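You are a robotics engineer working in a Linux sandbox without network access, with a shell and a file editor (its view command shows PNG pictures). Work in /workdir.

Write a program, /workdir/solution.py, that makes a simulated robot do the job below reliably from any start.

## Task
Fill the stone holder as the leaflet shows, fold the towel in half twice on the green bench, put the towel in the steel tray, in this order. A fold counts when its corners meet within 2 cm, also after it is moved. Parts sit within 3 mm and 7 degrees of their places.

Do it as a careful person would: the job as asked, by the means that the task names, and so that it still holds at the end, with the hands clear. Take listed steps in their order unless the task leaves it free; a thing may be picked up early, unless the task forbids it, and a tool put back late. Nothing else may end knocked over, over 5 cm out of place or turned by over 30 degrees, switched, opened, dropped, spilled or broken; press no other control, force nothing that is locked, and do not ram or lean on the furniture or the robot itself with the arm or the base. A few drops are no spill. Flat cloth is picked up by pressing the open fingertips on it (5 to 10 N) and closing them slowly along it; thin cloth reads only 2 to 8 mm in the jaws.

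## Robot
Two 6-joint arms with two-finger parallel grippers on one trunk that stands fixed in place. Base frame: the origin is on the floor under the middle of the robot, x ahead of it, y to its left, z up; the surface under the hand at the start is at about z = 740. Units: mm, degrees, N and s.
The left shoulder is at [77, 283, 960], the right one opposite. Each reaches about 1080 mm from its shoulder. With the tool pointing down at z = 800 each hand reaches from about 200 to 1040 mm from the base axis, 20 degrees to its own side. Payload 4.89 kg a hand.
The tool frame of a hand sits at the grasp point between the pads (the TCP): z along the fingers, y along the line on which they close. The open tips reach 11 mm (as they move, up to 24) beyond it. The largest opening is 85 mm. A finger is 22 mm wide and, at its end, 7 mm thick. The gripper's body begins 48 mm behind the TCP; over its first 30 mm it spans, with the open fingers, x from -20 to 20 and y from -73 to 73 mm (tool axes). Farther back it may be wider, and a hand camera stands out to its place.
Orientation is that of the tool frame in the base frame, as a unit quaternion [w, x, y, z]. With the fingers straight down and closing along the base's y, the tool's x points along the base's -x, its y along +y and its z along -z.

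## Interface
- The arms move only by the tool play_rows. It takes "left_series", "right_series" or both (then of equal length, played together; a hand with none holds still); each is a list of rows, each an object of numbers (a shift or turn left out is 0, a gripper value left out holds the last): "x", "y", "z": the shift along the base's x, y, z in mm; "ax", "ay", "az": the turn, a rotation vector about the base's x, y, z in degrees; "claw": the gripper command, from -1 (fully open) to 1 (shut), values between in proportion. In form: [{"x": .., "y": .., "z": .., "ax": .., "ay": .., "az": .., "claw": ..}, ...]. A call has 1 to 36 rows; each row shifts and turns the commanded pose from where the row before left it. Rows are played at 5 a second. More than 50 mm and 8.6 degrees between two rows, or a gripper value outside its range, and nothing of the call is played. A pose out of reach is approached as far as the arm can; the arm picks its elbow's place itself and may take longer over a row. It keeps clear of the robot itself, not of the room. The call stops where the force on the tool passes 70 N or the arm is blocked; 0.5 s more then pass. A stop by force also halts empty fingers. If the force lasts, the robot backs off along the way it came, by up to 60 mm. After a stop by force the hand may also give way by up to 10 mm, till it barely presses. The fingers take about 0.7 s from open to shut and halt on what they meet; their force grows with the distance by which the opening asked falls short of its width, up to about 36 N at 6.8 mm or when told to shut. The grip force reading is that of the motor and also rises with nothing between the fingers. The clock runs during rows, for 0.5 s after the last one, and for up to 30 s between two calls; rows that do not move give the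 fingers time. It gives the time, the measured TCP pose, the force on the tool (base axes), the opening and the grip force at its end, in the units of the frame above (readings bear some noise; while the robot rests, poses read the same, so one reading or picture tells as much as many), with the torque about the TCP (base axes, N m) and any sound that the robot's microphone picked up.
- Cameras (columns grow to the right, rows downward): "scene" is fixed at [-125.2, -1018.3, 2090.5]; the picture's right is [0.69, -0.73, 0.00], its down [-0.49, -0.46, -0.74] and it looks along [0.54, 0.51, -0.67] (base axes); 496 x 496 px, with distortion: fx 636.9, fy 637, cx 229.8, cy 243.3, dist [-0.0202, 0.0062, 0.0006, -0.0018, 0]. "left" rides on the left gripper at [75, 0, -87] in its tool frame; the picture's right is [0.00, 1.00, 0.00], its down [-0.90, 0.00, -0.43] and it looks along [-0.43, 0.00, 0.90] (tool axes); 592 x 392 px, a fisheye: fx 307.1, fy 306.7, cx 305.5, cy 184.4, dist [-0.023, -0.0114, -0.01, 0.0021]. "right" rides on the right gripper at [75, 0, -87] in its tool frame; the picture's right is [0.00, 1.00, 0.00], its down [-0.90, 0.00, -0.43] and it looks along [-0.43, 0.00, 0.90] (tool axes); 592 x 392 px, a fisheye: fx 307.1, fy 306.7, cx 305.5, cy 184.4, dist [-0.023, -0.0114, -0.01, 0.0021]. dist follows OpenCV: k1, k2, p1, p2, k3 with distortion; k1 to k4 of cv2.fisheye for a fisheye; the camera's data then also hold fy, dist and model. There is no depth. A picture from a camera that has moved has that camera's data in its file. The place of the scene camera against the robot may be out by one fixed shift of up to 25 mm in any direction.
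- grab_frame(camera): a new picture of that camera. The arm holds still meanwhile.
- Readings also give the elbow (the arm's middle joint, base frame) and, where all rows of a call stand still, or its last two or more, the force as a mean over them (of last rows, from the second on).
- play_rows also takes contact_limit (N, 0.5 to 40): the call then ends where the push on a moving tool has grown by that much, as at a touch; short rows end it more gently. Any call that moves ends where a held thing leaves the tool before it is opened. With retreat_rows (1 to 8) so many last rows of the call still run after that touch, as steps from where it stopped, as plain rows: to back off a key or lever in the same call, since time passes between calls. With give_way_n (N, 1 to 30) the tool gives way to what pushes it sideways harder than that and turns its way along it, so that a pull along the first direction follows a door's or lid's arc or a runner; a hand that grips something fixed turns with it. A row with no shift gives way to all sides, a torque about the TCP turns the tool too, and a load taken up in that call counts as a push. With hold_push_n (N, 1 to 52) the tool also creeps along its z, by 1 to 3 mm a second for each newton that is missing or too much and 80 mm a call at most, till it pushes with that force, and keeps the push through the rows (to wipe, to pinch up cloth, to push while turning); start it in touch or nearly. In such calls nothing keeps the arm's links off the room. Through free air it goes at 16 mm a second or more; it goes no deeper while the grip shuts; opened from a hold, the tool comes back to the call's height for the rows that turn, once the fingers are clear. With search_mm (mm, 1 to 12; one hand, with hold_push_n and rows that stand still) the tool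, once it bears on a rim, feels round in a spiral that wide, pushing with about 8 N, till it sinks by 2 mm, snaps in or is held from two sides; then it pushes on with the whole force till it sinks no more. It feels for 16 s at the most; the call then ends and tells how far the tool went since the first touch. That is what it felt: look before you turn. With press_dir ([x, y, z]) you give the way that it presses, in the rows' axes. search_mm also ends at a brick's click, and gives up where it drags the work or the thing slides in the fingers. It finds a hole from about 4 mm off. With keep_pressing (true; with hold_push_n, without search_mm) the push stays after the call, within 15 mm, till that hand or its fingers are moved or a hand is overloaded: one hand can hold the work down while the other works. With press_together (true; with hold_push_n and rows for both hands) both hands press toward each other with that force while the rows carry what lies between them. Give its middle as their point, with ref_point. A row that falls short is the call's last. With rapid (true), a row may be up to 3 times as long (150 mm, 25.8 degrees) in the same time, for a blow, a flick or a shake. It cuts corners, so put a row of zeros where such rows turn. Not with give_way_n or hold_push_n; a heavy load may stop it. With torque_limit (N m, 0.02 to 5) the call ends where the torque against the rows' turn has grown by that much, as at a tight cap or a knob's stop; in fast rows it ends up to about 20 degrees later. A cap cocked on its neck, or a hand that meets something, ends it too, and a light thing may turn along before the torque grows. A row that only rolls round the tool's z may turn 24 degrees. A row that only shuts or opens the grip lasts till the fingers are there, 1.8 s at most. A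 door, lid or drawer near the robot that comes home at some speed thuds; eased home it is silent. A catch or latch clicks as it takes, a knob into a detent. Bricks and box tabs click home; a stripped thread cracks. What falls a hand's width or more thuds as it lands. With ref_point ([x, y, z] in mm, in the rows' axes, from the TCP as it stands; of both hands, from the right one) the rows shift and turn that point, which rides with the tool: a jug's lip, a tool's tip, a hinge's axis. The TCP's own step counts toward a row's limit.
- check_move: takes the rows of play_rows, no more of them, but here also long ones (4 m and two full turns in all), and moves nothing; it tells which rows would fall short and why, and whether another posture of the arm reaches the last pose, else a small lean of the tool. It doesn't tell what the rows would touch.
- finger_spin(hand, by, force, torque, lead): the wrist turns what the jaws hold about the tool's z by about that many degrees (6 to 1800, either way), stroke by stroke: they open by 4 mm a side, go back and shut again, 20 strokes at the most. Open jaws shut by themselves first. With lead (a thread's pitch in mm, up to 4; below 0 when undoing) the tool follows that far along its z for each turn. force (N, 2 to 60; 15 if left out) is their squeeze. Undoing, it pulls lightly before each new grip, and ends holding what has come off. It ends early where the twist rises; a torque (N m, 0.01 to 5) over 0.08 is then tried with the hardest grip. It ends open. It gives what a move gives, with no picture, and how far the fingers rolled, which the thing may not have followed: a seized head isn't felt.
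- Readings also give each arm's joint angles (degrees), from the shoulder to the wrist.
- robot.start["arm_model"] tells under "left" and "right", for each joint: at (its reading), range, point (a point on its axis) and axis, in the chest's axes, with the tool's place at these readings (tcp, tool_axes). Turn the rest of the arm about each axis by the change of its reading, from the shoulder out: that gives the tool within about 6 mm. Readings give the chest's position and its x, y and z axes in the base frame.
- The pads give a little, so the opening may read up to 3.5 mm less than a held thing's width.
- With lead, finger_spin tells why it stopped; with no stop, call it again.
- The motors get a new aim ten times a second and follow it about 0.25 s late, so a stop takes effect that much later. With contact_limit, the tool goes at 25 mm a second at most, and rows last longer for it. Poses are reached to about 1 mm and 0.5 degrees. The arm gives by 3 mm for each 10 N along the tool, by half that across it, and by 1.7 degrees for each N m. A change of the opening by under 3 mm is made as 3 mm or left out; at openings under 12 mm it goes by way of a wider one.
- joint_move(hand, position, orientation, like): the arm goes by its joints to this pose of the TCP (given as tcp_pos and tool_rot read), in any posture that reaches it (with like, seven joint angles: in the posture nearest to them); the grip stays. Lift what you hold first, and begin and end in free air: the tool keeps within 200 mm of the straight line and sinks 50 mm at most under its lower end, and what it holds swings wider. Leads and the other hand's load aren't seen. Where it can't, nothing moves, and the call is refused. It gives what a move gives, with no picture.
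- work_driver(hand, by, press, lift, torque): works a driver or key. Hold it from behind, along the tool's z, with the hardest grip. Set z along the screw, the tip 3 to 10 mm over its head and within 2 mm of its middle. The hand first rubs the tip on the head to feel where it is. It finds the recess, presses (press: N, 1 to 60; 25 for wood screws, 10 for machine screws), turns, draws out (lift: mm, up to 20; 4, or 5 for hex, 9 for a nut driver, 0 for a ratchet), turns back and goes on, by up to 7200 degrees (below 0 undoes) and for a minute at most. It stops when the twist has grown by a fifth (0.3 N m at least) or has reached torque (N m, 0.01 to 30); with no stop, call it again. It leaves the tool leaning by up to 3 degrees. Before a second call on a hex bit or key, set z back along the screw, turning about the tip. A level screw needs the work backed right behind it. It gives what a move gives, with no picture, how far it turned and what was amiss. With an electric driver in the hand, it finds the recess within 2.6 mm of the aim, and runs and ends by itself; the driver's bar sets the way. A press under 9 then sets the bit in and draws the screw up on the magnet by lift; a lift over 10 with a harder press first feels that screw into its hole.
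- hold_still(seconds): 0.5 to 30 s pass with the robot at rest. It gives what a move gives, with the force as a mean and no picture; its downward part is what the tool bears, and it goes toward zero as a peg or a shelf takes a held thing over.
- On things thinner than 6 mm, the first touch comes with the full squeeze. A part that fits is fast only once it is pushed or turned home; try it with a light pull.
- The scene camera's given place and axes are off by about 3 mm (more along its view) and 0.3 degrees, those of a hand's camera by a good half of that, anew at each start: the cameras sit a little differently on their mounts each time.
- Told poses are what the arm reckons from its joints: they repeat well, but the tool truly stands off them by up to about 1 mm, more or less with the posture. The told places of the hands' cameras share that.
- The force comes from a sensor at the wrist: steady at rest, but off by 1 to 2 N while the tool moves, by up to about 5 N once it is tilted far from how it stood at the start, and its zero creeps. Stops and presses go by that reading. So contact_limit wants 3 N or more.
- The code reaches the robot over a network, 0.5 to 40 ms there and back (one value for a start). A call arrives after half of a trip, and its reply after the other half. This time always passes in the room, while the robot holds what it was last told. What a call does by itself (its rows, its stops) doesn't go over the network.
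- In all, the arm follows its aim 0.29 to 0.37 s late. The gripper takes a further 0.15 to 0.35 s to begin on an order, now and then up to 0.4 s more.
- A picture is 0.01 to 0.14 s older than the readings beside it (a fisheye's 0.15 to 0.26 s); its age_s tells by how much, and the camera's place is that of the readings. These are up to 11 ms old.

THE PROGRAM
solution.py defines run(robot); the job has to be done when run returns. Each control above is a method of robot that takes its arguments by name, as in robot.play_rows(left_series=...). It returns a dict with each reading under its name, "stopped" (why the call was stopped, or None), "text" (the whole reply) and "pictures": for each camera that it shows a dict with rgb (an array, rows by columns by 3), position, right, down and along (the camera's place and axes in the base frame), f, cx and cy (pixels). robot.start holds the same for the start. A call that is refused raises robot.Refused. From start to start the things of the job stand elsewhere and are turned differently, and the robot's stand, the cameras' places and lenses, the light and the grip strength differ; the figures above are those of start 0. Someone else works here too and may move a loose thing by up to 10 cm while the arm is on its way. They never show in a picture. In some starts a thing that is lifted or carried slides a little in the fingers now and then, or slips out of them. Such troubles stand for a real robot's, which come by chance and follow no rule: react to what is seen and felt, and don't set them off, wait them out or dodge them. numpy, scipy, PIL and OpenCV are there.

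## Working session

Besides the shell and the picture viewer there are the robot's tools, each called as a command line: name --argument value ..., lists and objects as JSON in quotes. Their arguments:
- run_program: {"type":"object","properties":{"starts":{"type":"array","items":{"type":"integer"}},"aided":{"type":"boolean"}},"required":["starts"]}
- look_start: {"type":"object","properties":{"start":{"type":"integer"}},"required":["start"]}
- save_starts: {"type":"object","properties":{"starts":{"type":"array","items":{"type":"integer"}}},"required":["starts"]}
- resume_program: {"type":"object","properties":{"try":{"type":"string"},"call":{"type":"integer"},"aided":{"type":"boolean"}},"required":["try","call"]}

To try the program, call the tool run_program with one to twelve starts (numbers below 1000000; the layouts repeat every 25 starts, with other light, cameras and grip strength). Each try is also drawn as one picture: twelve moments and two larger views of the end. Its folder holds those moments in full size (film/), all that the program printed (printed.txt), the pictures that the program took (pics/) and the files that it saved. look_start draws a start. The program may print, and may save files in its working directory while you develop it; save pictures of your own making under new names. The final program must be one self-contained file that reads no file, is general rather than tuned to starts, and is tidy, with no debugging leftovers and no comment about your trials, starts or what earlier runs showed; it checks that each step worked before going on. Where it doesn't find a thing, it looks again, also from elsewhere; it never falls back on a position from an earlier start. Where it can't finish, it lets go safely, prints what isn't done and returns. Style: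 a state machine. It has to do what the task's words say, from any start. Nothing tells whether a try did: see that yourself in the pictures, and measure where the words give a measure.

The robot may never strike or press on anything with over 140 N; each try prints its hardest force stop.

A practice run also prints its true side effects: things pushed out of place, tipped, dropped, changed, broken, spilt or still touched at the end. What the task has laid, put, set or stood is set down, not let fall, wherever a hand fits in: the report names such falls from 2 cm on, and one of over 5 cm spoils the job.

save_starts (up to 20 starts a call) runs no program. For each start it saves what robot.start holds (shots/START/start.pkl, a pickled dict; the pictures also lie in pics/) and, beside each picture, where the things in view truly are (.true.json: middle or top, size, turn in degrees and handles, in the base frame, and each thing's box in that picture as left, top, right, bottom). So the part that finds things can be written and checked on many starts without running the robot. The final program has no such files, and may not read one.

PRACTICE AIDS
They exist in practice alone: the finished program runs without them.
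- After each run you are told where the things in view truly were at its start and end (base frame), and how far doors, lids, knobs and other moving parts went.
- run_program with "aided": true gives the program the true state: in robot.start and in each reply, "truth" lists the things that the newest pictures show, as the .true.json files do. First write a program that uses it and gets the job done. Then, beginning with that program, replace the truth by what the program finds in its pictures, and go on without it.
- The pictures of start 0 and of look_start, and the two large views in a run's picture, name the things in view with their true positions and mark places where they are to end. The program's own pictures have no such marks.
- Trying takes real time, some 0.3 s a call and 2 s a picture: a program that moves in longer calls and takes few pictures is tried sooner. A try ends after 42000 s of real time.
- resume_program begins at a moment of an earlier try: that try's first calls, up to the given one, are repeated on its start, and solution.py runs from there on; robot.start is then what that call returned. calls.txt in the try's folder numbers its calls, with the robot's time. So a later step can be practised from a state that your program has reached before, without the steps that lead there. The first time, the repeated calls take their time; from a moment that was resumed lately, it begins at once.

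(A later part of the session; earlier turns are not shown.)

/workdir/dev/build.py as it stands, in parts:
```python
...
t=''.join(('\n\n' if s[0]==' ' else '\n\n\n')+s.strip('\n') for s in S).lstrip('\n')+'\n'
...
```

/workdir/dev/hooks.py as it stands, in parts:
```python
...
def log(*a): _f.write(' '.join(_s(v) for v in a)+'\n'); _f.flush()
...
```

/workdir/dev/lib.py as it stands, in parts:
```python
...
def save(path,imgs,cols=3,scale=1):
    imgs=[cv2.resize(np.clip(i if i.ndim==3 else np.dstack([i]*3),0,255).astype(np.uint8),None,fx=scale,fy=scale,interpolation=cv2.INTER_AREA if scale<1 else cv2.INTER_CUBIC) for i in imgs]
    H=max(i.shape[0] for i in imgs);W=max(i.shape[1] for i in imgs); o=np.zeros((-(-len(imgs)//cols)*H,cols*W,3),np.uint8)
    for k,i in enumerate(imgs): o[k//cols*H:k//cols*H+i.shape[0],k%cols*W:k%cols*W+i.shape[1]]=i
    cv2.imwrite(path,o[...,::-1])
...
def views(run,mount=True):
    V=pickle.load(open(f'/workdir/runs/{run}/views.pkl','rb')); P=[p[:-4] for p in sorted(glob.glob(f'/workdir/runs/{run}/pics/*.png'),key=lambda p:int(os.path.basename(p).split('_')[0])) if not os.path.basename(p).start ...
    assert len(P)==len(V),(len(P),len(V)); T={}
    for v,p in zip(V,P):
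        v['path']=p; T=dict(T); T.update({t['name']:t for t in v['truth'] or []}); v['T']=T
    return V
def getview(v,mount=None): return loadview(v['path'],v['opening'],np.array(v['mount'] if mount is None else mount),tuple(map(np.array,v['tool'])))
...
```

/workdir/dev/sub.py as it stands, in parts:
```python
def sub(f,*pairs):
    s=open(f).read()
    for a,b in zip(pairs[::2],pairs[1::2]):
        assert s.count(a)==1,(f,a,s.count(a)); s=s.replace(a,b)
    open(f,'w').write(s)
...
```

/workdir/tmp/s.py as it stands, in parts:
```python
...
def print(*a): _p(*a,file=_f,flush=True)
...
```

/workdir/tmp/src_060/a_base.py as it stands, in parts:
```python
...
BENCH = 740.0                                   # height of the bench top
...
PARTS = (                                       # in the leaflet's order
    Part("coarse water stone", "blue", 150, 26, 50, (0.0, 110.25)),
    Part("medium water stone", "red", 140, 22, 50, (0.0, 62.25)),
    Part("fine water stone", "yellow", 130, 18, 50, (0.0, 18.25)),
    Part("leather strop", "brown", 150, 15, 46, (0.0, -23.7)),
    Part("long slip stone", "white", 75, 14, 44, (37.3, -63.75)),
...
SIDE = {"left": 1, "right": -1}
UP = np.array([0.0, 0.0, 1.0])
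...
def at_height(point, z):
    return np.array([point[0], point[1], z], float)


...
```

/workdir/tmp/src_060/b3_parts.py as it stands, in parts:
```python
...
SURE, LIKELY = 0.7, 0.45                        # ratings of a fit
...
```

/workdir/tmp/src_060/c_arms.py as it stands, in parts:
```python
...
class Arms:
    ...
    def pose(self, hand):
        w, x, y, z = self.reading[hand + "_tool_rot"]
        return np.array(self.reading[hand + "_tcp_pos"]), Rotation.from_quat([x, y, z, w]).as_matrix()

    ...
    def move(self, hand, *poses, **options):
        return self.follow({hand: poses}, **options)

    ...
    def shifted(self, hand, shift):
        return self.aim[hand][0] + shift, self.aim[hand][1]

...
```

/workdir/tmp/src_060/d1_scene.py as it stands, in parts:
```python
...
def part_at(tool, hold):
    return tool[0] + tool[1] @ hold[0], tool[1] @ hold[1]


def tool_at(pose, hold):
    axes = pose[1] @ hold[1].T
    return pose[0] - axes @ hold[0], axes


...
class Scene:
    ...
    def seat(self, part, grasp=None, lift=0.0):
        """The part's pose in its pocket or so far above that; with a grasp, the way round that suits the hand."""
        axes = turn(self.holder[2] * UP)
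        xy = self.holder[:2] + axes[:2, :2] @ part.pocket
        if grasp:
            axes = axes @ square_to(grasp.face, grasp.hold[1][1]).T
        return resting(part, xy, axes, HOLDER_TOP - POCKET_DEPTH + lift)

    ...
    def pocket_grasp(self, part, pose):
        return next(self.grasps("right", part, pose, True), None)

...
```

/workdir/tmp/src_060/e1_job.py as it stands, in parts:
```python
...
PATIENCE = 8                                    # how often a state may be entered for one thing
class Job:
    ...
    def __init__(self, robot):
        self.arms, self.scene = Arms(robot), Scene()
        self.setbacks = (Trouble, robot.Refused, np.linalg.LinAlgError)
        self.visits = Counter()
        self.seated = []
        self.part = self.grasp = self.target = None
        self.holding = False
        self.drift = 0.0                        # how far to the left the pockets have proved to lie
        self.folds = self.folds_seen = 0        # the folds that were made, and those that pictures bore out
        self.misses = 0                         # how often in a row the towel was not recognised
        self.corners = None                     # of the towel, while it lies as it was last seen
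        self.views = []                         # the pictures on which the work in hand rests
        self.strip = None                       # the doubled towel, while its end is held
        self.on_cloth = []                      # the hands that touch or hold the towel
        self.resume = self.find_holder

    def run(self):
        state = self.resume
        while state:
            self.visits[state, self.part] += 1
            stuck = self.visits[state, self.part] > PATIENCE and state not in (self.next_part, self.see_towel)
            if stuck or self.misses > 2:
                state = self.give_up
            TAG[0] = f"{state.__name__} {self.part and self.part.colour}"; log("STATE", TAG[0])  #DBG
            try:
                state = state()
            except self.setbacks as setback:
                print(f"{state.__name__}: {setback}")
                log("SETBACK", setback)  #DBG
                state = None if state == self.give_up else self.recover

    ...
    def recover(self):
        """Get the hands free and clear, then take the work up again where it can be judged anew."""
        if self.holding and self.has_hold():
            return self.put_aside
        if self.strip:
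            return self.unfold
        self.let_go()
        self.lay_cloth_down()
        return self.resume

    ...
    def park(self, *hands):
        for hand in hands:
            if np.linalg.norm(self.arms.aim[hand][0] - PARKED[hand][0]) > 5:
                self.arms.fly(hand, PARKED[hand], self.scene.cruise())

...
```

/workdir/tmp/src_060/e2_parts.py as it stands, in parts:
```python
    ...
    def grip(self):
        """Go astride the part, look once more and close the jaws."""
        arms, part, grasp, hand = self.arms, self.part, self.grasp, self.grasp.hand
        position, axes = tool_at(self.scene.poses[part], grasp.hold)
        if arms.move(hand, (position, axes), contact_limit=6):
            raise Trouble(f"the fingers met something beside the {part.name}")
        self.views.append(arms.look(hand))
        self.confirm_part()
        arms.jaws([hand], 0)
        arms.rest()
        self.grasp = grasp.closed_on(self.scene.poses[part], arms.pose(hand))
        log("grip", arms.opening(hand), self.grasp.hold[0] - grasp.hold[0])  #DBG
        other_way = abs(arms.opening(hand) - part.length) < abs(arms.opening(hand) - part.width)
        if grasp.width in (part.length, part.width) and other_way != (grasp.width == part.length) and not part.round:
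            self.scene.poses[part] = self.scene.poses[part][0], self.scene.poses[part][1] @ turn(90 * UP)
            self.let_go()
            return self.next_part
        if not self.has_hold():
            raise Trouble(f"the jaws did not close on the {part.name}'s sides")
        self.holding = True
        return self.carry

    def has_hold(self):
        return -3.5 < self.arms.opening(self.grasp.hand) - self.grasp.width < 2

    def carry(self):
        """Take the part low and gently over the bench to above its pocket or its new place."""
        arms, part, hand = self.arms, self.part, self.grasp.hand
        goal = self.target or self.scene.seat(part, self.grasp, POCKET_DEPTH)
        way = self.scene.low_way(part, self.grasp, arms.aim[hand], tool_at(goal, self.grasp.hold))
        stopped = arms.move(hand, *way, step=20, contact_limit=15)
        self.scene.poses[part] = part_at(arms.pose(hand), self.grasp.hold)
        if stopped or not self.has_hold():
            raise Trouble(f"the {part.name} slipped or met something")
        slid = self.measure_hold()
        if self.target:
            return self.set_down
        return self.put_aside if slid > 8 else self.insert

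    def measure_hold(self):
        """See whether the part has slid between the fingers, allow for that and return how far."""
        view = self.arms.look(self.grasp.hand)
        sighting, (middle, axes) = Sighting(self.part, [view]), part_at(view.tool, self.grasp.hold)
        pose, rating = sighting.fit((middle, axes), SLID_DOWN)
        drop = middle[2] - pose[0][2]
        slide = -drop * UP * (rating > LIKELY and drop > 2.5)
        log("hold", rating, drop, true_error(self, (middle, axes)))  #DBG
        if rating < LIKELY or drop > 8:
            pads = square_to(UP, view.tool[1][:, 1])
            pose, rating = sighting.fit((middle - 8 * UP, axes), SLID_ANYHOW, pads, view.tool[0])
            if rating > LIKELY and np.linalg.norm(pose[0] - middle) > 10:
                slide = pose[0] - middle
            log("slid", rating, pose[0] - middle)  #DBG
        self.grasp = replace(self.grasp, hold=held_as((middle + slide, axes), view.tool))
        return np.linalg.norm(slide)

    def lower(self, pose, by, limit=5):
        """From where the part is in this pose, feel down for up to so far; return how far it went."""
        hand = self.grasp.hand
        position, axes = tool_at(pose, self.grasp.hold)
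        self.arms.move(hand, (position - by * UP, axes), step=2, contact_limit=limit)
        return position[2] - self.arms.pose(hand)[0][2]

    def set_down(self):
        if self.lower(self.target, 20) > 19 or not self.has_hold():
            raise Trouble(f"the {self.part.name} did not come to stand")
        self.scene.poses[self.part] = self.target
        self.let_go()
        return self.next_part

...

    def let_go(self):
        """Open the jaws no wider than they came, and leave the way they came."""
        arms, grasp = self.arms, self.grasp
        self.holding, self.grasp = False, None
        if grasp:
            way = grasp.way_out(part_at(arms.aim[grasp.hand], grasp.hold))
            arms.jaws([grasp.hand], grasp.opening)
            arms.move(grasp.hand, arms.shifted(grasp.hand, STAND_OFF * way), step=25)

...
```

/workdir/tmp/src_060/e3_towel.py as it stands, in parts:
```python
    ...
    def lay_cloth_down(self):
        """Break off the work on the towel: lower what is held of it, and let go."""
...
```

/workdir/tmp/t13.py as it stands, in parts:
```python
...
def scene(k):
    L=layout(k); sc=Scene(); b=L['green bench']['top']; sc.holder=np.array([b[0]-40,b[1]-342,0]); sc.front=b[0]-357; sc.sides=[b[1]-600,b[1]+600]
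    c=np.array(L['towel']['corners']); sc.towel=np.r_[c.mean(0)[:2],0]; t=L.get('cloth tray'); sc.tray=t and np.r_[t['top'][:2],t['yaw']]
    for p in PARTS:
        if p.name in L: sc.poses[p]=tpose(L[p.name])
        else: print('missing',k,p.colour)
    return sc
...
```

```bash
cd /workdir && grep -n -A22 "STATE.*carry pink" runs/060_start469/printed.txt | head -60 | cut -c1-200; ls runs/060_start469/ runs/060_start469/pics | head -30; cat dev/lib.py
```

```text
runs/060_start469/:
calls.txt
film
film.png
log.txt
pics
printed.txt
solution.py
views.pkl

runs/060_start469/pics:
000_left.json
000_left.png
000_right.json
000_right.png
000_scene.json
000_scene.png
007_right.json
007_right.png
011_right.json
011_right.png
016_right.json
016_right.png
020_right.json
020_right.png
025_right.json
025_right.png
030_right.json
030_right.png
034_right.json
import sys,json,glob,os,pickle,numpy as np,cv2
sys.path.insert(0,'/workdir'); from dev.truth import layout
def log(*a,**k): pass
def note_view(*a): pass
TAG=['']; true_error=lambda *a:0
open('/workdir/tmp/all.py','w').write('\n'.join(open(f).read() for f in sorted(glob.glob('/workdir/src/[a-z]*.py')))); exec(compile(open('/workdir/tmp/all.py').read(),'/workdir/tmp/all.py','exec'))
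CAMAX=np.array([[0,1,0],[-.9025,0,-.4307],[-.4307,0,.9025]]).T
def loadview(path,opening=85,mount=np.zeros(6),tool=None):
    d=json.load(open(path+'.json')); d['rgb']=cv2.imread(path+'.png')[...,::-1]
    if tool is None:
        u,_,vt=np.linalg.svd(np.column_stack([d[k] for k in('right','down','along')])@CAMAX.T); R=u@vt; tool=(np.array(d['position'])-R@[75,0,-87],R)
    return View(d,tool,opening,mount)
def save(path,imgs,cols=3,scale=1):
    imgs=[cv2.resize(np.clip(i if i.ndim==3 else np.dstack([i]*3),0,255).astype(np.uint8),None,fx=scale,fy=scale,interpolation=cv2.INTER_AREA if scale<1 else cv2.INTER_CUBIC) for i in imgs]
    H=max(i.shape[0] for i in imgs);W=max(i.shape[1] for i in imgs); o=np.zeros((-(-len(imgs)//cols)*H,cols*W,3),np.uint8)
    for k,i in enumerate(imgs): o[k//cols*H:k//cols*H+i.shape[0],k%cols*W:k%cols*W+i.shape[1]]=i
    cv2.imwrite(path,o[...,::-1])
def outline(img,mask,c=(255,0,255)):
    img=img.copy(); m=mask.astype(np.uint8); img[cv2.dilate(m,np.ones((2,2)))!=m]=c; return img
def views(run,mount=True):
    V=pickle.load(open(f'/workdir/runs/{run}/views.pkl','rb')); P=[p[:-4] for p in sorted(glob.glob(f'/workdir/runs/{run}/pics/*.png'),key=lambda p:int(os.path.basename(p).split('_')[0])) if not os.path.basename(p).startswith('000')]
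    assert len(P)==len(V),(len(P),len(V)); T={}
    for v,p in zip(V,P):
        v['path']=p; T=dict(T); T.update({t['name']:t for t in v['truth'] or []}); v['T']=T
    return V
def getview(v,mount=None): return loadview(v['path'],v['opening'],np.array(v['mount'] if mount is None else mount),tuple(map(np.array,v['tool'])))
np.set_printoptions(precision=2,suppress=True,linewidth=200)
import time
def tpose(t): return np.array(t['centre'],float),turn(UP*(t['yaw']+90))
def err(part,pose,t):
    c,A=tpose(t); d=(pose[0]-c)@A; a=wrap(bearing(pose[1][:,0])-t['yaw']-90,180)*(not part.round); return np.r_[d,a,np.degrees(np.arccos(min(1,abs(pose[1][2,2]))))]
def draw(v,part,pose,r=50,s=4):
    c=v.project(pose[0]); x0,y0=np.clip((c-r).astype(int),0,[592-2*r,392-2*r]); im=cv2.resize(v.rgb[y0:y0+2*r,x0:x0+2*r],None,fx=s,fy=s,interpolation=cv2.INTER_CUBIC).clip(0,255).astype(np.uint8).copy()
    e=np.vstack([so.edges((v.place-pose[0])@pose[1]) for so in solids(part)])
    for p in v.project(placed(e,*pose)[:,0]): cv2.circle(im,tuple(((p-[x0,y0]+.5)*s).astype(int)),1,(255,0,255),-1)
    return im
```

```bash
cd /workdir && grep -n "pink" runs/060_start469/log.txt | cut -c1-220 | sed -n 1,48p; cat dev/hooks.py | head -60
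```

```text
68:seat pink 0 1.99 [-0.67 1.43 -1.08]
69:search pink [696.26 189.99] [0.85]
70:noted pink [[698.57 187.81 770] [0 -0 1] -75.69]
369:STATE plan_grasp pink
371:STATE approach pink
373:VIEW 49 right approach pink
375:STATE grip pink
377:VIEW 50 right grip pink
381:STATE carry pink
384:VIEW 51 right carry pink
387:STATE put_aside pink
388:VIEW 52 right put_aside pink
390:STATE carry pink
392:VIEW 53 right carry pink
394:STATE set_down pink
398:STATE next_part pink
399:STATE plan_grasp pink
401:STATE approach pink
403:VIEW 54 right approach pink
405:STATE grip pink
407:VIEW 55 right grip pink
411:STATE carry pink
414:STATE recover pink
415:STATE put_aside pink
416:VIEW 56 right put_aside pink
419:STATE carry pink
422:STATE recover pink
423:STATE put_aside pink
424:VIEW 57 right put_aside pink
427:STATE carry pink
430:STATE recover pink
431:STATE put_aside pink
432:VIEW 58 right put_aside pink
435:STATE carry pink
438:STATE recover pink
439:STATE put_aside pink
440:VIEW 59 right put_aside pink
443:STATE carry pink
446:STATE recover pink
447:STATE put_aside pink
448:VIEW 60 right put_aside pink
451:STATE carry pink
454:STATE recover pink
455:STATE put_aside pink
456:VIEW 61 right put_aside pink
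459:STATE give_up pink
import pickle as _pickle
_f=open('log.txt','w'); _V=[]; TAG=['']
def _s(a):
    if isinstance(a,dict): return ' '.join(f'{k}:{_s(v)}' for k,v in a.items())
    if isinstance(a,(list,tuple,np.ndarray)): return '['+' '.join(_s(v) for v in a)+']'
    if isinstance(a,(float,np.floating)): return f'{a:.2f}'.rstrip('0').rstrip('.')
    return str(a)
def log(*a): _f.write(' '.join(_s(v) for v in a)+'\n'); _f.flush()
def note_view(hand,tool,opening,truth,mount=None):
    _V.append(dict(hand=hand,tool=(tool[0].tolist(),tool[1].tolist()),opening=opening,truth=truth,tag=TAG[0],mount=None if mount is None else list(map(float,mount))))
    log('VIEW',len(_V)-1,hand,TAG[0]); _pickle.dump(_V,open('views.pkl','wb'))
def true_error(job,pose):
    for t in getattr(job.arms,'truth',None) or []:
        if t['name']==job.part.name: return ['TRUE-est',np.array(t['centre'])-pose[0],'tilt',t['tilt']]
def true_towel(job):
    for t in getattr(job.arms,'truth',None) or []:
        if t['name']=='towel':
            C=np.array(t['own_corners'],float); return ['TRUE',C,'top',t['top_z'],'spread',max(np.linalg.norm(a-b) for a in C for b in C),'f1',np.linalg.norm(C[0]-C[3]),np.linalg.norm(C[1]-C[2]),'outline',np.array(t['corners'])[:,:2] if 'corners' in t else None]
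```

```bash
cd /workdir && sed -n 369,430p runs/060_start469/log.txt | cut -c1-200; cat > tmp/t40.py <<'E'
exec(open('dev/lib.py').read())
V=views('060_start469')
save('tmp/a.png',[getview(V[i]).rgb for i in (50,51,53,55,56,57)],cols=3,scale=0.8)
E
python3 tmp/t40.py
```

```text
STATE plan_grasp pink
plan [right 44 [0 0 1]] None
STATE approach pink
play right:[[700 184.7 892.6] 44 [0.7 0.3 1.4]] 17    536.8
VIEW 49 right approach pink
confirm 0.98 [0.05 1.96 -0.07] [-0.09 0.02 -0.17] last [-0.02 0.05 -0.08] None
STATE grip pink
play right:[[699.8 186.8 792.1] 44 [0.6 0.4 1.2]] 3 contact_limit:6   543.2
VIEW 50 right grip pink
confirm 0.87 [-0.15 0.01 0.09] [-0.09 -0.06 0.13] last [-0.14 0.21 -0.08] None
play right:[[700 186.7 792.5] 28 [0.9 0.4 1.2]] 3    546.9
grip 28 [-0.02 0 -0.14]
STATE carry pink
play right:[[757.7 -415.4 806.4] 28 [1.4 -0.2 -0.5]] 36 contact_limit:15   573.7
play right:[[892.7 -471.7 834.2] 28 [0.4 -1.4 1.5]] 19 contact_limit:15   587.1
VIEW 51 right carry pink
hold 0.62 14.06 None
slid 0.74 [1.87 -0.69 -15.13]
STATE put_aside pink
VIEW 52 right put_aside pink
hold 0.78 0.24 None
STATE carry pink
play right:[[757.7 -549.3 821.1] 28 [1.7 -0.8 -0.7]] 12 contact_limit:15   598.1
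VIEW 53 right carry pink
hold 0.81 0.66 None
STATE set_down pink
play right:[[757.5 -548.6 806.9] 28 [1.7 -1.1 0.8]] 17 contact_limit:5 stopped in row 10 (right hand): the force on the tool changed by as much as was asked; the  602.4
play right:[[757.5 -548.6 806.9] 44 [1.4 -0.7 0.1]] 3    604.3
play right:[[756.9 -549.3 906.4] 44 [1.7 -1 0]] 4    605.7
STATE next_part pink
STATE plan_grasp pink
plan [right 44 [0 0 1]] None
STATE approach pink
play right:[[757 -548.1 892.7] 44 [1.4 -0.9 0.4]] 4    607.2
VIEW 54 right approach pink
confirm 0.98 [1.3 -0.99 -0.11] [-0.02 -0.13 -0.58] last [0.07 -0 -0.09] None
STATE grip pink
play right:[[758.2 -548.5 792.6] 44 [1.2 -0.7 0.7]] 3 contact_limit:6   613.5
VIEW 55 right grip pink
confirm 0.93 [-0.26 -0.08 0.03] [0.14 0.15 0.36] last [-0.23 0.02 0.11] None
play right:[[758.2 -548.6 792.7] 28 [1.3 -0.9 0.4]] 3    617.1
grip 28 [0.26 0 -0.01]
STATE carry pink
play right:[[890.9 -506.6 836.3] 28.4 [1.1 -0.9 -0.7]] 14 contact_limit:15 stopped in row 13 (right hand): the force on the tool changed by as much as was asked; the  627.2
SETBACK the polishing bar slipped or met something
STATE recover pink
STATE put_aside pink
VIEW 56 right put_aside pink
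hold 0.22 33.8 None
slid 0.3 [-6.01 -1.59 -28.1]
STATE carry pink
play right:[[862.4 -530.4 820.3] 28.4 [0.7 -1.1 1]] 11 contact_limit:15 stopped in row 6 (right hand): the force on the tool changed by as much as was asked; the   632.2
SETBACK the polishing bar slipped or met something
STATE recover pink
STATE put_aside pink
VIEW 57 right put_aside pink
hold 0.16 33.44 None
slid 0.35 [-6.48 -0.89 -28.58]
STATE carry pink
play right:[[862.9 -530.5 820.2] 28.4 [1.1 -1.2 1]] 8 contact_limit:15 stopped in row 2 (right hand): the force on the tool changed by as much as was asked; the   635.4
SETBACK the polishing bar slipped or met something
STATE recover pink
```

View /workdir/tmp/a.png

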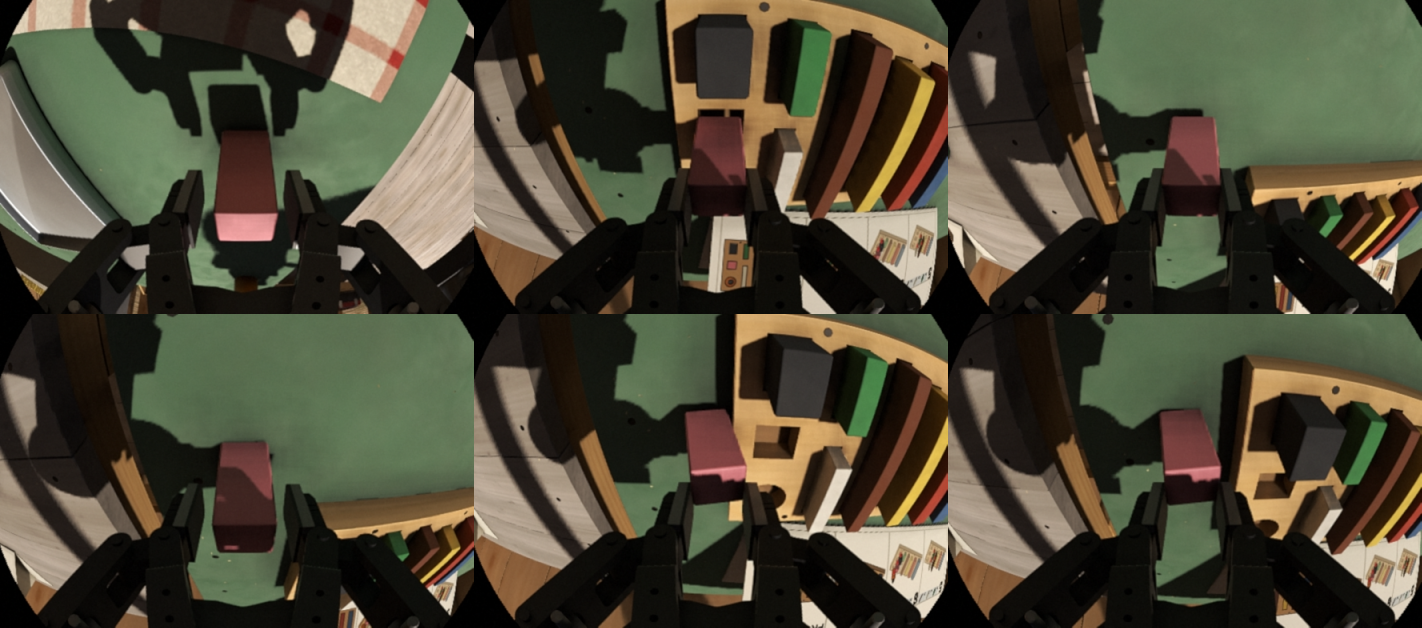

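```bash
cd /workdir && cat src/c_arms.py && cat > tmp/e.py <<'E'
exec(open('dev/sub.py').read())
sub('src/e2_parts.py',
'''        self.holding = True
        return self.carry
''','''        self.holding, self.asides = True, 0
        return self.carry
''',
'''    def measure_hold(self):
        """See whether the part has slid between the fingers, allow for that and return how far."""
''','''    def measure_hold(self, if_unseen=0.0):
        """See how far the part has slid between the fingers, allow for that and return it.

        A part that is not made out is taken to have sunk by if_unseen.
        """
''',
'''        slide = -drop * UP * (rating > LIKELY and drop > 2.5)
''','''        slide = -UP * (drop * (drop > 2.5) if rating > LIKELY else if_unseen)
''',
'''        if self.lower(self.target, 20) > 19 or not self.has_hold():
''','''        if self.lower(self.target, 70) > 69 or not self.has_hold():
''',
'''        self.measure_hold()
        self.scene.poses[self.part] = part_at(''','''        self.asides += 1
        self.measure_hold(if_unseen=25)
        self.scene.poses[self.part] = part_at(''',
'''    def let_go(self):
''','''    def put_down(self):
        """Lower a part that is still held until it touches, and let go."""
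        if self.holding and self.has_hold():
            self.arms.move(self.grasp.hand, self.arms.shifted(self.grasp.hand, -200 * UP), contact_limit=5)
        self.let_go()

    def let_go(self):
''')
sub('src/e1_job.py',
'''        self.holding = False
        self.drift''','''        self.holding = False
        self.asides = 0                         # how often the held part has set out for a free place
        self.drift''',
'''        if self.holding and self.has_hold():
            return self.put_aside
        if self.strip:
            return self.unfold
        self.let_go()
''','''        if self.holding and self.has_hold() and self.asides < 2:
            return self.put_aside
        if self.strip:
            return self.unfold
        self.put_down()
''',
'''        if self.holding and self.has_hold():
            self.arms.move(self.grasp.hand, self.arms.shifted(self.grasp.hand, -200 * UP), contact_limit=5)
        self.let_go()
        self.lay_cloth_down()
        self.park''','''        self.put_down()
        self.lay_cloth_down()
        self.park''',
'''            stuck = self.visits[state, self.part] > PATIENCE and state not in (self.next_part, self.see_towel)
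            if stuck or self.misses > 2:
''','''            counted = state not in (self.next_part, self.carry, self.recover, self.see_towel)
            if counted and self.visits[state, self.part] > PATIENCE or self.misses > 2:
''')
E
python3 tmp/e.py; grep -h "^hold" runs/060_*/log.txt | awk '{print ($2<0.45)?"low":"ok"}' | sort | uniq -c; grep -n "62[0-9]\.[0-9]\|61[0-9]\.[0-9]" runs/060_start469/calls.txt | cut -c1-120
```

```text
# ---------------------------------------------------------------- the arms

class Arms:
    """Moves the hands to poses (position, axes) and takes their pictures."""

    def __init__(self, robot):
        self.robot = robot
        self.reading = robot.start
        self.aim = {hand: self.pose(hand) for hand in SIDE}
        self.mount = {hand: np.zeros(6) for hand in SIDE}
        self.rested = True

    def pose(self, hand):
        w, x, y, z = self.reading[hand + "_tool_rot"]
        return np.array(self.reading[hand + "_tcp_pos"]), Rotation.from_quat([x, y, z, w]).as_matrix()

    def opening(self, hand):
        return self.reading[hand + "_width"]

    def push(self, hands):
        """The upward force that each of these hands reads."""
        return np.array([self.reading[hand + "_contact_force"][2] for hand in hands])

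    @staticmethod
    def row(shift=(0, 0, 0), rotation=(0, 0, 0), opening=None):
        row = dict(zip(("x", "y", "z", "ax", "ay", "az"), map(float, (*shift, *rotation))))
        if opening is not None:
            row["claw"] = float(np.interp(opening, [0, 8.1, 20.7, 42.9, 64, 85], [1, .8, .5, 0, -.5, -1]))
        return row

    @staticmethod
    def series(rows):
        return {hand + "_series": some for hand, some in rows.items()}

    def play(self, rows, **options):
        """Play each hand's rows in one call; return why it was stopped, if it was."""
        self.reading = self.robot.play_rows(**self.series(rows), **options)
        self.rested = False
        stopped = self.reading["stopped"]
        short = "out of reach" in self.reading["text"]
        for hand, some in rows.items():
            position, axes = self.aim[hand]
            for row in some:
                position = position + [row[k] for k in "xyz"]
                axes = turn([row[k] for k in ("ax", "ay", "az")]) @ axes
            astray = stopped or short or "hold_push_n" in options
            self.aim[hand] = self.pose(hand) if astray else (position, axes)
        log("play", {h: (self.pose(h)[0], self.opening(h), self.reading[h + "_contact_force"]) for h in rows}, len(some), options, (stopped or "")[:90], "SHORT" * short, self.reading["time"])  #DBG
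        if short and not stopped:
            raise Trouble("a pose is out of the arm's reach")
        return stopped

    def follow(self, ways, step=45.0, swing=8.0, opening=None, **options):
        """Lead the hands together through their poses; return why they were stopped, if they were."""
        rows = {hand: [] for hand in ways}
        last = {hand: self.aim[hand] for hand in ways}
        for poses in zip(*ways.values()):
            legs = {hand: (pose[0] - last[hand][0], turn_between(last[hand][1], pose[1]))
                    for hand, pose in zip(ways, poses)}
            last = dict(zip(ways, poses))
            count = math.ceil(max(max(np.linalg.norm(shift) / step, np.linalg.norm(rotation) / swing)
                                  for shift, rotation in legs.values()) - 1e-4)
            for hand, (shift, rotation) in legs.items():
                rows[hand] += [self.row(shift / count, rotation / count, opening) for _ in range(count)]
        for first in range(0, len(rows[hand]), 36):
            batch = {hand: some[first:first + 36] for hand, some in rows.items()}
            if "would fall short" in self.robot.check_move(**self.series(batch))["text"]:
                log("CHECK", self.robot.check_move(**self.series(batch))["text"][:300])  #DBG
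                raise Trouble("the way is out of the arm's reach")
            stopped = self.play(batch, **options)
            if stopped:
                return stopped
        return None

    def move(self, hand, *poses, **options):
        return self.follow({hand: poses}, **options)

    def fly(self, hand, pose, height=CRUISE, opening=None):
        """Up to the height, across and down."""
        start = self.aim[hand]
        rise, drop = (at_height(end[0], max(end[0][2], height)) for end in (start, pose))
        shares = np.linspace(0, 1, 4)
        across = zip(rise + shares[:, None] * (drop - rise), turning(hand, start, pose, shares))
        stopped = self.move(hand, *across, pose, opening=opening)
        if stopped:
            raise Trouble(f"the {hand} hand was stopped on its way")

    def shifted(self, hand, shift):
        return self.aim[hand][0] + shift, self.aim[hand][1]

    def jaws(self, hands, *openings, **options):
        """Set the openings one after the other and give the fingers time."""
        rows = [self.row(opening=opening) for opening in openings] + [self.row()] * 2
        return self.play({hand: rows for hand in hands}, **options)

    def rest(self):
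        if not self.rested:
            self.reading = self.robot.hold_still(seconds=0.5)
            self.rested = True

    def settle(self, hand, position, axes, within=0.3):
        """Bring the hand's reading, not just its aim, to the pose."""
        for _ in range(4):
            self.rest()
            here, held = self.pose(hand)
            shift, rotation = position - here, turn_between(held, axes)
            if np.linalg.norm(shift) < within and np.linalg.norm(rotation) < within * 0.7:
                break
            self.move(hand, (self.aim[hand][0] + shift, turn(rotation) @ self.aim[hand][1]), step=20)

    def look(self, hand):
        self.rest()
        picture = self.robot.grab_frame(camera=hand)
        self.truth = picture.get("truth")  #DBG
        note_view(hand, self.pose(hand), self.opening(hand), self.truth, self.mount[hand])  #DBG
        return View(picture["pictures"][hand], self.pose(hand), self.opening(hand), self.mount[hand])


      7 low
    156 ok
478:478 613.5 s play_rows
479:479 614.5 s hold_still
480:480 614.5 s grab_frame
481:481 617.1 s play_rows
482:482 618.1 s hold_still
483:483 618.2 s check_move
484:484 627.2 s play_rows
485:485 628.2 s hold_still
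486:486 628.2 s grab_frame
487:487 629.0 s check_move
```

```bash
cd /workdir && cat > tmp/e.py <<'E'
exec(open('dev/sub.py').read())
sub('src/e1_job.py','self.next_part, self.carry, self.recover, self.see_towel','self.next_part, self.carry, self.see_towel')
sub('src/e2_parts.py','''            self.arms.move(self.grasp.hand, self.arms.shifted(self.grasp.hand, -200 * UP), contact_limit=5)
''','''            position, axes = self.arms.aim[self.grasp.hand]
            self.arms.move(self.grasp.hand, (at_height(position, BENCH + 10), axes), contact_limit=5)
''')
E
python3 tmp/e.py; export OMP_NUM_THREADS=1; python3 dev/build.py && python3 dev/mock.py 6 | tail -3; cat dev/exp_grip.py | head -50; ls dev
```

```text
2036 lines
grip: the jaws did not close on the coarse water stone's sides
Not done: the coarse water stone into the holder, the medium water stone into the holder, the fine water stone into the holder, the leather strop into the holder, the long slip stone into the holder, the short slip stone into the holder, the rubbing stone into the holder, the polishing bar into the holder, the honing oil flask into the holder, the towel's first fold, the towel's second fold, the towel into the tray
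mock ok t=133
def setup(robot,cls):
    job=cls(robot); sc=job.scene; job.arms.truth=robot.start.get('truth'); k=[k for k in KNOWN.values() if k['run']==V['run']][-1]
    sc.holder,sc.towel,sc.tray=(np.array(k[n]) for n in('holder','towel','tray')); sc.front,sc.sides=k['front'],k['sides']
    for h in SIDE: job.arms.mount[h]=np.array(k[h])
    for p in PARTS: sc.poses[p]=sc.seat(p); job.seated.append(p)
    job.folds=k['folds']; job.corners=np.reshape(k['corners'],(4,2)); job.resume=job.start_here; log('VARIANT',V); return job
class J(Job):
    def start_here(self):
        self.resume=self.see_towel; arms=self.arms; self.folds_seen=1
        if V.get('survey'):
            st=Strip(self.corners,self.scene.front)
            for hand in SIDE: arms.fly(hand, st.ways(st.grips, (-65, 90, 32))[hand][0], self.scene.cruise(), opening=50)
            for front,mid,tilt in itertools.product((575,635),(-60,0,50,110),(56,62)):
                st=Strip(patch_corners(np.array([front-20+160,mid,90]),TOWEL_SIZES[1]),front); rows={}
                for h,way in st.ways(st.grips,(-65,90,32),(-50,4,tilt),(0,7,tilt),(-15,22,50),(-95,35,45),(-125,50,45)).items():
                    P=[arms.aim[h]]+way; rows[h]=[Arms.row((b[0]-a[0])/3,turn_between(a[1],b[1])/3) for a,b in zip(P,P[1:]) for _ in range(3)]
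                log('SURVEY',front,mid,tilt,arms.robot.check_move(**arms.series(rows))['text'][:130].replace('\n',' '))
        return self.grip_end
    def line_up(self): self.park(*SIDE)
def run(robot): setup(robot,J).run()
ba0.py
ba1.py
build.py
cam0.py
dsum.py
exp_drag.py
exp_fold.py
exp_grip.py
exp_head.py
exp_j.py
exp_jam.py
exp_mid.py
exp_p2.py
exp_pp.py
exp_q.py
exp_r.py
exp_r_old.py
exp_res.py
hooks.py
known.py
lib.py
mkdrag.py
mkres.py
mock.py
sub.py
sum.py
tl.py
tl.sh
tlog.sh
truth.py
v.sh
```

```bash
cd /workdir && cat dev/known.py | cut -c1-250 | head -20; cat dev/v.sh; cat dev/build.py; grep -n "^things\|^noted\|holder\b" runs/060_start469/log.txt | cut -c1-200 | head -20; grep -n "Part(" src/a_base.py
```

```text
KNOWN={707.1: {'run': '037_start257', 'state': 'draw_in', 'holder': [896.26, -262.14, -0.38], 'right': [-0.44, 1.26, 3.29, -0.12, -0.33, 0.14], 'left': [0.94, 0.03, 1.12, -0.06, 0.23, -0.1], 'front': 582.76, 'sides': [-519.14, 680.86], 'folds': 2, 'c
cd /workdir; echo "V=dict($1)" > tmp/v.py; python3 dev/build.py dev/known.py tmp/v.py ${2:-dev/exp_drag.py} >/dev/null
import sys,glob,re
final='--final' in sys.argv
S=[open(f).read() for f in sorted(glob.glob('/workdir/src/[a-z]*.py'))]
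t=''.join(('\n\n' if s[0]==' ' else '\n\n\n')+s.strip('\n') for s in S).lstrip('\n')+'\n'
if final: t=''.join(l for l in t.splitlines(True) if not l.rstrip().endswith('#DBG'))
else:
    t+='\n'+open('/workdir/dev/hooks.py').read()
    for f in sys.argv[1:]: t+='\n'+open(f).read()
open('/workdir/solution.py','w').write(t); print(len(t.splitlines()),'lines')
1:STATE find_holder None
4:VIEW 0 right find_holder None
6:VIEW 1 right find_holder None
8:VIEW 2 right find_holder None
10:VIEW 3 right find_holder None
11:holder 0.63 [894 -364 0]
13:VIEW 4 right find_holder None
15:VIEW 5 right find_holder None
17:VIEW 6 right find_holder None
19:VIEW 7 right find_holder None
21:VIEW 8 right find_holder None
25:VIEW 9 left find_holder None
27:VIEW 10 left find_holder None
29:VIEW 11 left find_holder None
46:things 580.26 [-620.01 575.99] [806.26 -21.01 0] [930.26 302.99 27]
49:noted blue [[692.54 -317.22 765] [-0 -0 1] 26.26]
52:noted red [[694.22 -215.12 765] [0 -0 1] -14.92]
55:noted yellow [[670.89 -457.55 765] [0 -0 1] -7.49]
58:noted brown [[753.4 -557.25 763] [0 0 1] 168.73]
61:noted white [[778.41 -441.72 762] [-0 0 1] -103.85]
53:    Part("coarse water stone", "blue", 150, 26, 50, (0.0, 110.25)),
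54:    Part("medium water stone", "red", 140, 22, 50, (0.0, 62.25)),
55:    Part("fine water stone", "yellow", 130, 18, 50, (0.0, 18.25)),
56:    Part("leather strop", "brown", 150, 15, 46, (0.0, -23.7)),
57:    Part("long slip stone", "white", 75, 14, 44, (37.3, -63.75)),
58:    Part("short slip stone", "green", 50, 16, 44, (-50.0, -63.8)),
59:    Part("rubbing stone", "black", 34, 24, 55, (-58.0, -107.7)),
60:    Part("polishing bar", "pink", 26, 28, 60, (-1.7, -107.7)),
61:    Part("honing oil flask", "orange", 34, 34, 100, (56.3, -107.7), True),
```

```bash
cd /workdir && sed -n 22,24p runs/060_start469/log.txt | cut -c1-250; sed -n 30,31p runs/060_start469/log.txt | cut -c1-250; grep "^noted orange" runs/060_start469/log.txt; cat dev/mkdrag.py | head -30 | cut -c1-220
```

```text
measured [895.26 -363.01 0.09 767.77 0.39 1.26 -0.58 0.01 -0.02 -0.08 0.31] [0.98 0.94 0.94 0.97 0.84]
play right:[[539.8 -560 1031] 85.2 [-0.4 0.6 -0.1]] 10    40
play left:[[777.9 -173.6 926.7] 85.2 [0.8 0.2 1.1]] 18    44.3
measured [894.75 -364.59 -0.23 767.98 0.6 1.99 -0.89 0.14 -0.16 0.12 0.4] [0.94 0.92 0.95]
STATE find_things None
noted orange [[635.17 429.65 790] [0 0 1] 8.85]
"""python3 dev/mkdrag.py STATE RUN... : resume points right before STATE -> dev/known.py (keyed by time)"""
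import sys,re,os,numpy as np
def nums(l): return [float(x) for x in re.findall(r'-?\d+\.?\d*',l)]
K={}
if os.path.exists('/workdir/dev/known.py'): exec(open('/workdir/dev/known.py').read()); K=KNOWN
state=sys.argv[1]
for r in sys.argv[2:]:
    L=open(f'/workdir/runs/{r}/log.txt').read().splitlines(); m=[nums(l) for l in L if l.startswith('measured')][-2:]; t=nums([l for l in L if l.startswith('things')][-1])
    i=next(k for k,l in enumerate(L) if l.startswith('STATE '+state)); tw=nums([l for l in L[:i] if l.startswith('towel')][-1])
    lu=[nums(l) for l in L[:i] if l.startswith('line_up')]; ov=[nums(l) for l in L[:i] if l.startswith('overhang')]
    t1=nums(next(l for l in L[i:] if l.startswith('play')))[-1]
    C=[(int(l.split()[0]),float(l.split()[1])) for l in open(f'/workdir/runs/{r}/calls.txt') if l[0].isdigit()]
    n,tm=[c for c in C if c[1]<t1-.06][-1]
    K[tm]=dict(run=r,state=state,holder=m[0][:3],right=m[0][4:10],left=m[1][4:10],front=ov[-1][0] if ov else t[0],sides=t[1:3],folds=int(tw[0]),corners=tw[1:9],towel=tw[9:12],tray=lu[-1][:3] if lu else t[6:9]); print(r,'
open('/workdir/dev/known.py','w').write(f'KNOWN={K}\n')
```

```bash
cd /workdir && cat > dev/exp_469.py <<'E'
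class J(Job):
    def check_holder(self): self.park(*SIDE)
def run(robot):
    job=J(robot); sc=job.scene; job.arms.truth=None
    sc.holder=np.array([895.26,-363.01,0.09]); sc.towel=np.array([806.26,-21.01,0]); sc.tray=np.array([930.26,302.99,27]); sc.front=580.26; sc.sides=[-620.01,575.99]
    job.arms.mount['right']=np.array([0.39,1.26,-0.58,0.01,-0.02,-0.08]); job.arms.mount['left']=np.array([0.6,1.99,-0.89,0.14,-0.16,0.12])
    for p in PARTS[:7]: sc.poses[p]=sc.seat(p); job.seated.append(p)
    sc.poses[PARTS[8]]=(np.array([635.17,429.65,790]),np.eye(3))
    p=job.part=PARTS[7]; pose=(np.array([759.,-548.6,770]),np.eye(3)); sc.poses[p]=pose
    job.grasp=sc.pocket_grasp(p,pose); log('grasp',tool_at(pose,job.grasp.hold)[0]); job.holding=True
    sc.poses[p]=part_at(job.arms.pose('right'),job.grasp.hold)
    def first():
        job.resume=job.seek_part
        return job.recover
    job.resume=first; job.run()
E
python3 dev/build.py dev/exp_469.py
```

```text
2052 lines
```

resume_program --try "060_start469" --call 484

```text
start 469: the program ran to its end; ended at 824 s after 121 calls; force stops 0; side effects: none; picture: runs/061_start469/film.png
truly, at the start (base frame, mm): coarse water stone middle [693.0, -316.0, 765.0], turned -64.0 degrees; medium water stone middle [695.0, -214.0, 765.0], turned 75.0 degrees; fine water stone middle [671.0, -457.0, 765.0], turned 83.0 degrees; leather strop middle [753.0, -557.0, 763.0], turned 79.0 degrees; long slip stone middle [778.0, -441.0, 762.0], turned 166.0 degrees; short slip stone middle [663.0, -394.0, 762.0], turned -89.0 degrees; rubbing stone middle [733.0, 378.0, 767.0], turned -62.0 degrees; polishing bar middle [698.0, 191.0, 770.0], turned -166.0 degrees; honing oil flask middle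 [634.0, 433.0, 790.0], turned 171.0 degrees; towel middle [805.0, -20.0, 742.0], its own corners [[628.0, 136.0, 741.0], [628.0, -176.0, 741.0], [983.0, -175.0, 741.0], [983.0, 136.0, 742.0]], 96% lying open; green bench top [935.0, -20.0, 740.0], turned -90.0 degrees; cloth tray top [929.0, 306.0, 744.0], turned -63.0 degrees; steel tray middle [929.0, 306.0, 751.0], turned -63.0 degrees
truly, at the end (base frame, mm): coarse water stone middle [895.0, -253.0, 773.0], turned -90.0 degrees; medium water stone middle [896.0, -299.0, 773.0], turned 90.0 degrees; fine water stone middle [896.0, -344.0, 773.0], turned 90.0 degrees; leather strop middle [896.0, -386.0, 771.0], turned 90.0 degrees; long slip stone middle [932.0, -425.0, 770.0], turned 90.0 degrees; short slip stone middle [844.0, -426.0, 770.0], turned -90.0 degrees; rubbing stone middle [836.0, -470.0, 775.0], turned -90.0 degrees; polishing bar middle [892.0, -471.0, 778.0], turned 90.0 degrees; honing oil flask middle [951.0, -471.0, 798.0], turned 159.0 degrees; towel middle [805.0, -20.0, 742.0], its own corners [[628.0, 136.0, 741.0], [628.0, -176.0, 741.0], [983.0, -175.0, 741.0], [983.0, 136.0, 742.0]], 96% lying open; green bench top [935.0, -20.0, 740.0], turned -90.0 degrees; cloth tray top [929.0, 306.0, 744.0], turned -63.0 degrees
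approach: the polishing bar is not where it was
```

```bash
cd /workdir && sed -n 1,48p runs/061_start469/log.txt | cut -c1-190
```

```text
grasp [755.61 -548.6 792.64]
STATE first pink
STATE recover pink
STATE put_aside pink
VIEW 0 right put_aside pink
hold 0.19 34.32 None
slid 0.32 [-5.43 -1.52 -29.7]
STATE carry pink
play right:[[756.6 -548.9 831.1] 28.4 [1.6 -0.6 -0.4]] 12 contact_limit:15   636.2
VIEW 1 right carry pink
hold 0.19 9.88 None
slid 0.35 [-4.9 -1.89 -4.84]
STATE set_down pink
play right:[[757.1 -548.9 820.2] 28.4 [2.1 -0.9 0.5]] 36 contact_limit:5 stopped in row 9 (right hand): the force on the tool changed by as much as was asked; the   640.3
play right:[[757.1 -548.9 820.2] 44 [1.4 -1 0.2]] 3    641.9
play right:[[756.2 -549.1 920.2] 44 [1.5 -0.6 0.2]] 4    643.4
STATE next_part pink
STATE plan_grasp pink
plan [right 44 [0 0 1]] None
STATE approach pink
play right:[[756.1 -548.6 892.9] 44 [1.3 -0.5 0.1]] 4    644.8
VIEW 2 right approach pink
confirm 0.98 [-7.6 -10.08 0.11] [0.13 -0.12 0.17] last [0.11 -0.01 -0.14] None
SETBACK the polishing bar is not where it was
STATE recover pink
play right:[[756.2 -548.7 893.1] 44 [1.4 -0.7 0.4]] 3    648
play right:[[756.1 -548.6 992.7] 44 [1.7 -0.6 -0.5]] 4    649.5
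STATE seek_part pink
play right:[[689.1 -638.6 989.5] 85.2 [0.3 0.6 0.2]] 3    651.4
VIEW 3 right seek_part pink
play right:[[690.3 -458.3 989.3] 85.2 [0.2 0.1 0.1]] 6    654.3
VIEW 4 right seek_part pink
play right:[[789.8 -549.1 989.9] 85.2 [0.2 0.1 0.3]] 3    656.6
VIEW 5 right seek_part pink
seat pink 0 2.3 [0.08 0.51 -1.84]
search pink [754.26 -558.01] [0.92]
noted pink [[753.02 -558.16 770] [0 0 1] -0.63]
STATE next_part pink
STATE plan_grasp pink
plan [right 44 [0 0 1]] None
STATE approach pink
play right:[[749 -559.1 892.9] 44 [1.5 -0.6 0.4]] 4    662.6
VIEW 6 right approach pink
confirm 0.95 [-0.37 0.36 -0.12] [0.01 -0.19 0.53] last [0.08 0 -0.08] None
STATE grip pink
play right:[[749 -559.1 792.9] 44 [1.2 -0.7 0.1]] 3 contact_limit:6   669.2
VIEW 7 right grip pink
confirm 0.86 [-0.55 -0.33 0.33] [0.21 0.25 -0.01] last [-0.29 -0.08 0.14] None
```

```bash
cd /workdir && export OMP_NUM_THREADS=1 && rm -rf tmp/src_062 && cp -r src tmp/src_062 && python3 dev/build.py --final && cp solution.py tmp/final_062.py && awk 'length>120' solution.py | wc -l && grep -n "DBG\|log(\|truth\|TAG\|open(" solution.py; python3 - <<'E'
import ast,re
s=open('solution.py').read(); t=ast.parse(s)
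names=set()
for n in ast.walk(t):
    if isinstance(n,(ast.FunctionDef,ast.ClassDef)): names.add(n.name)
for n in t.body:
    if isinstance(n,ast.Assign):
        for x in ast.walk(n.targets[0]):
            if isinstance(x,ast.Name): names.add(x.id)
    if isinstance(n,(ast.Import,ast.ImportFrom)):
        for a in n.names: names.add(a.asname or a.name)
print([n for n in names if len(re.findall(r'\b'+re.escape(n)+r'\b',s))<2])
E
python3 dev/mock.py 6 | tail -1
```

```text
1987 lines
0
277:        return np.log(self.smooth / self.gain + 3).astype(np.float32).transpose(2, 0, 1)
296:            red, green, blue = np.log(rgb + 4 + 0.12 * rgb.max(1, keepdims=True)).T
465:        light, seen = drape(view, np.log(view.rgb[..., 0] + 10), plan.xy, HOLDER_TOP)
[]
mock ok t=133
```

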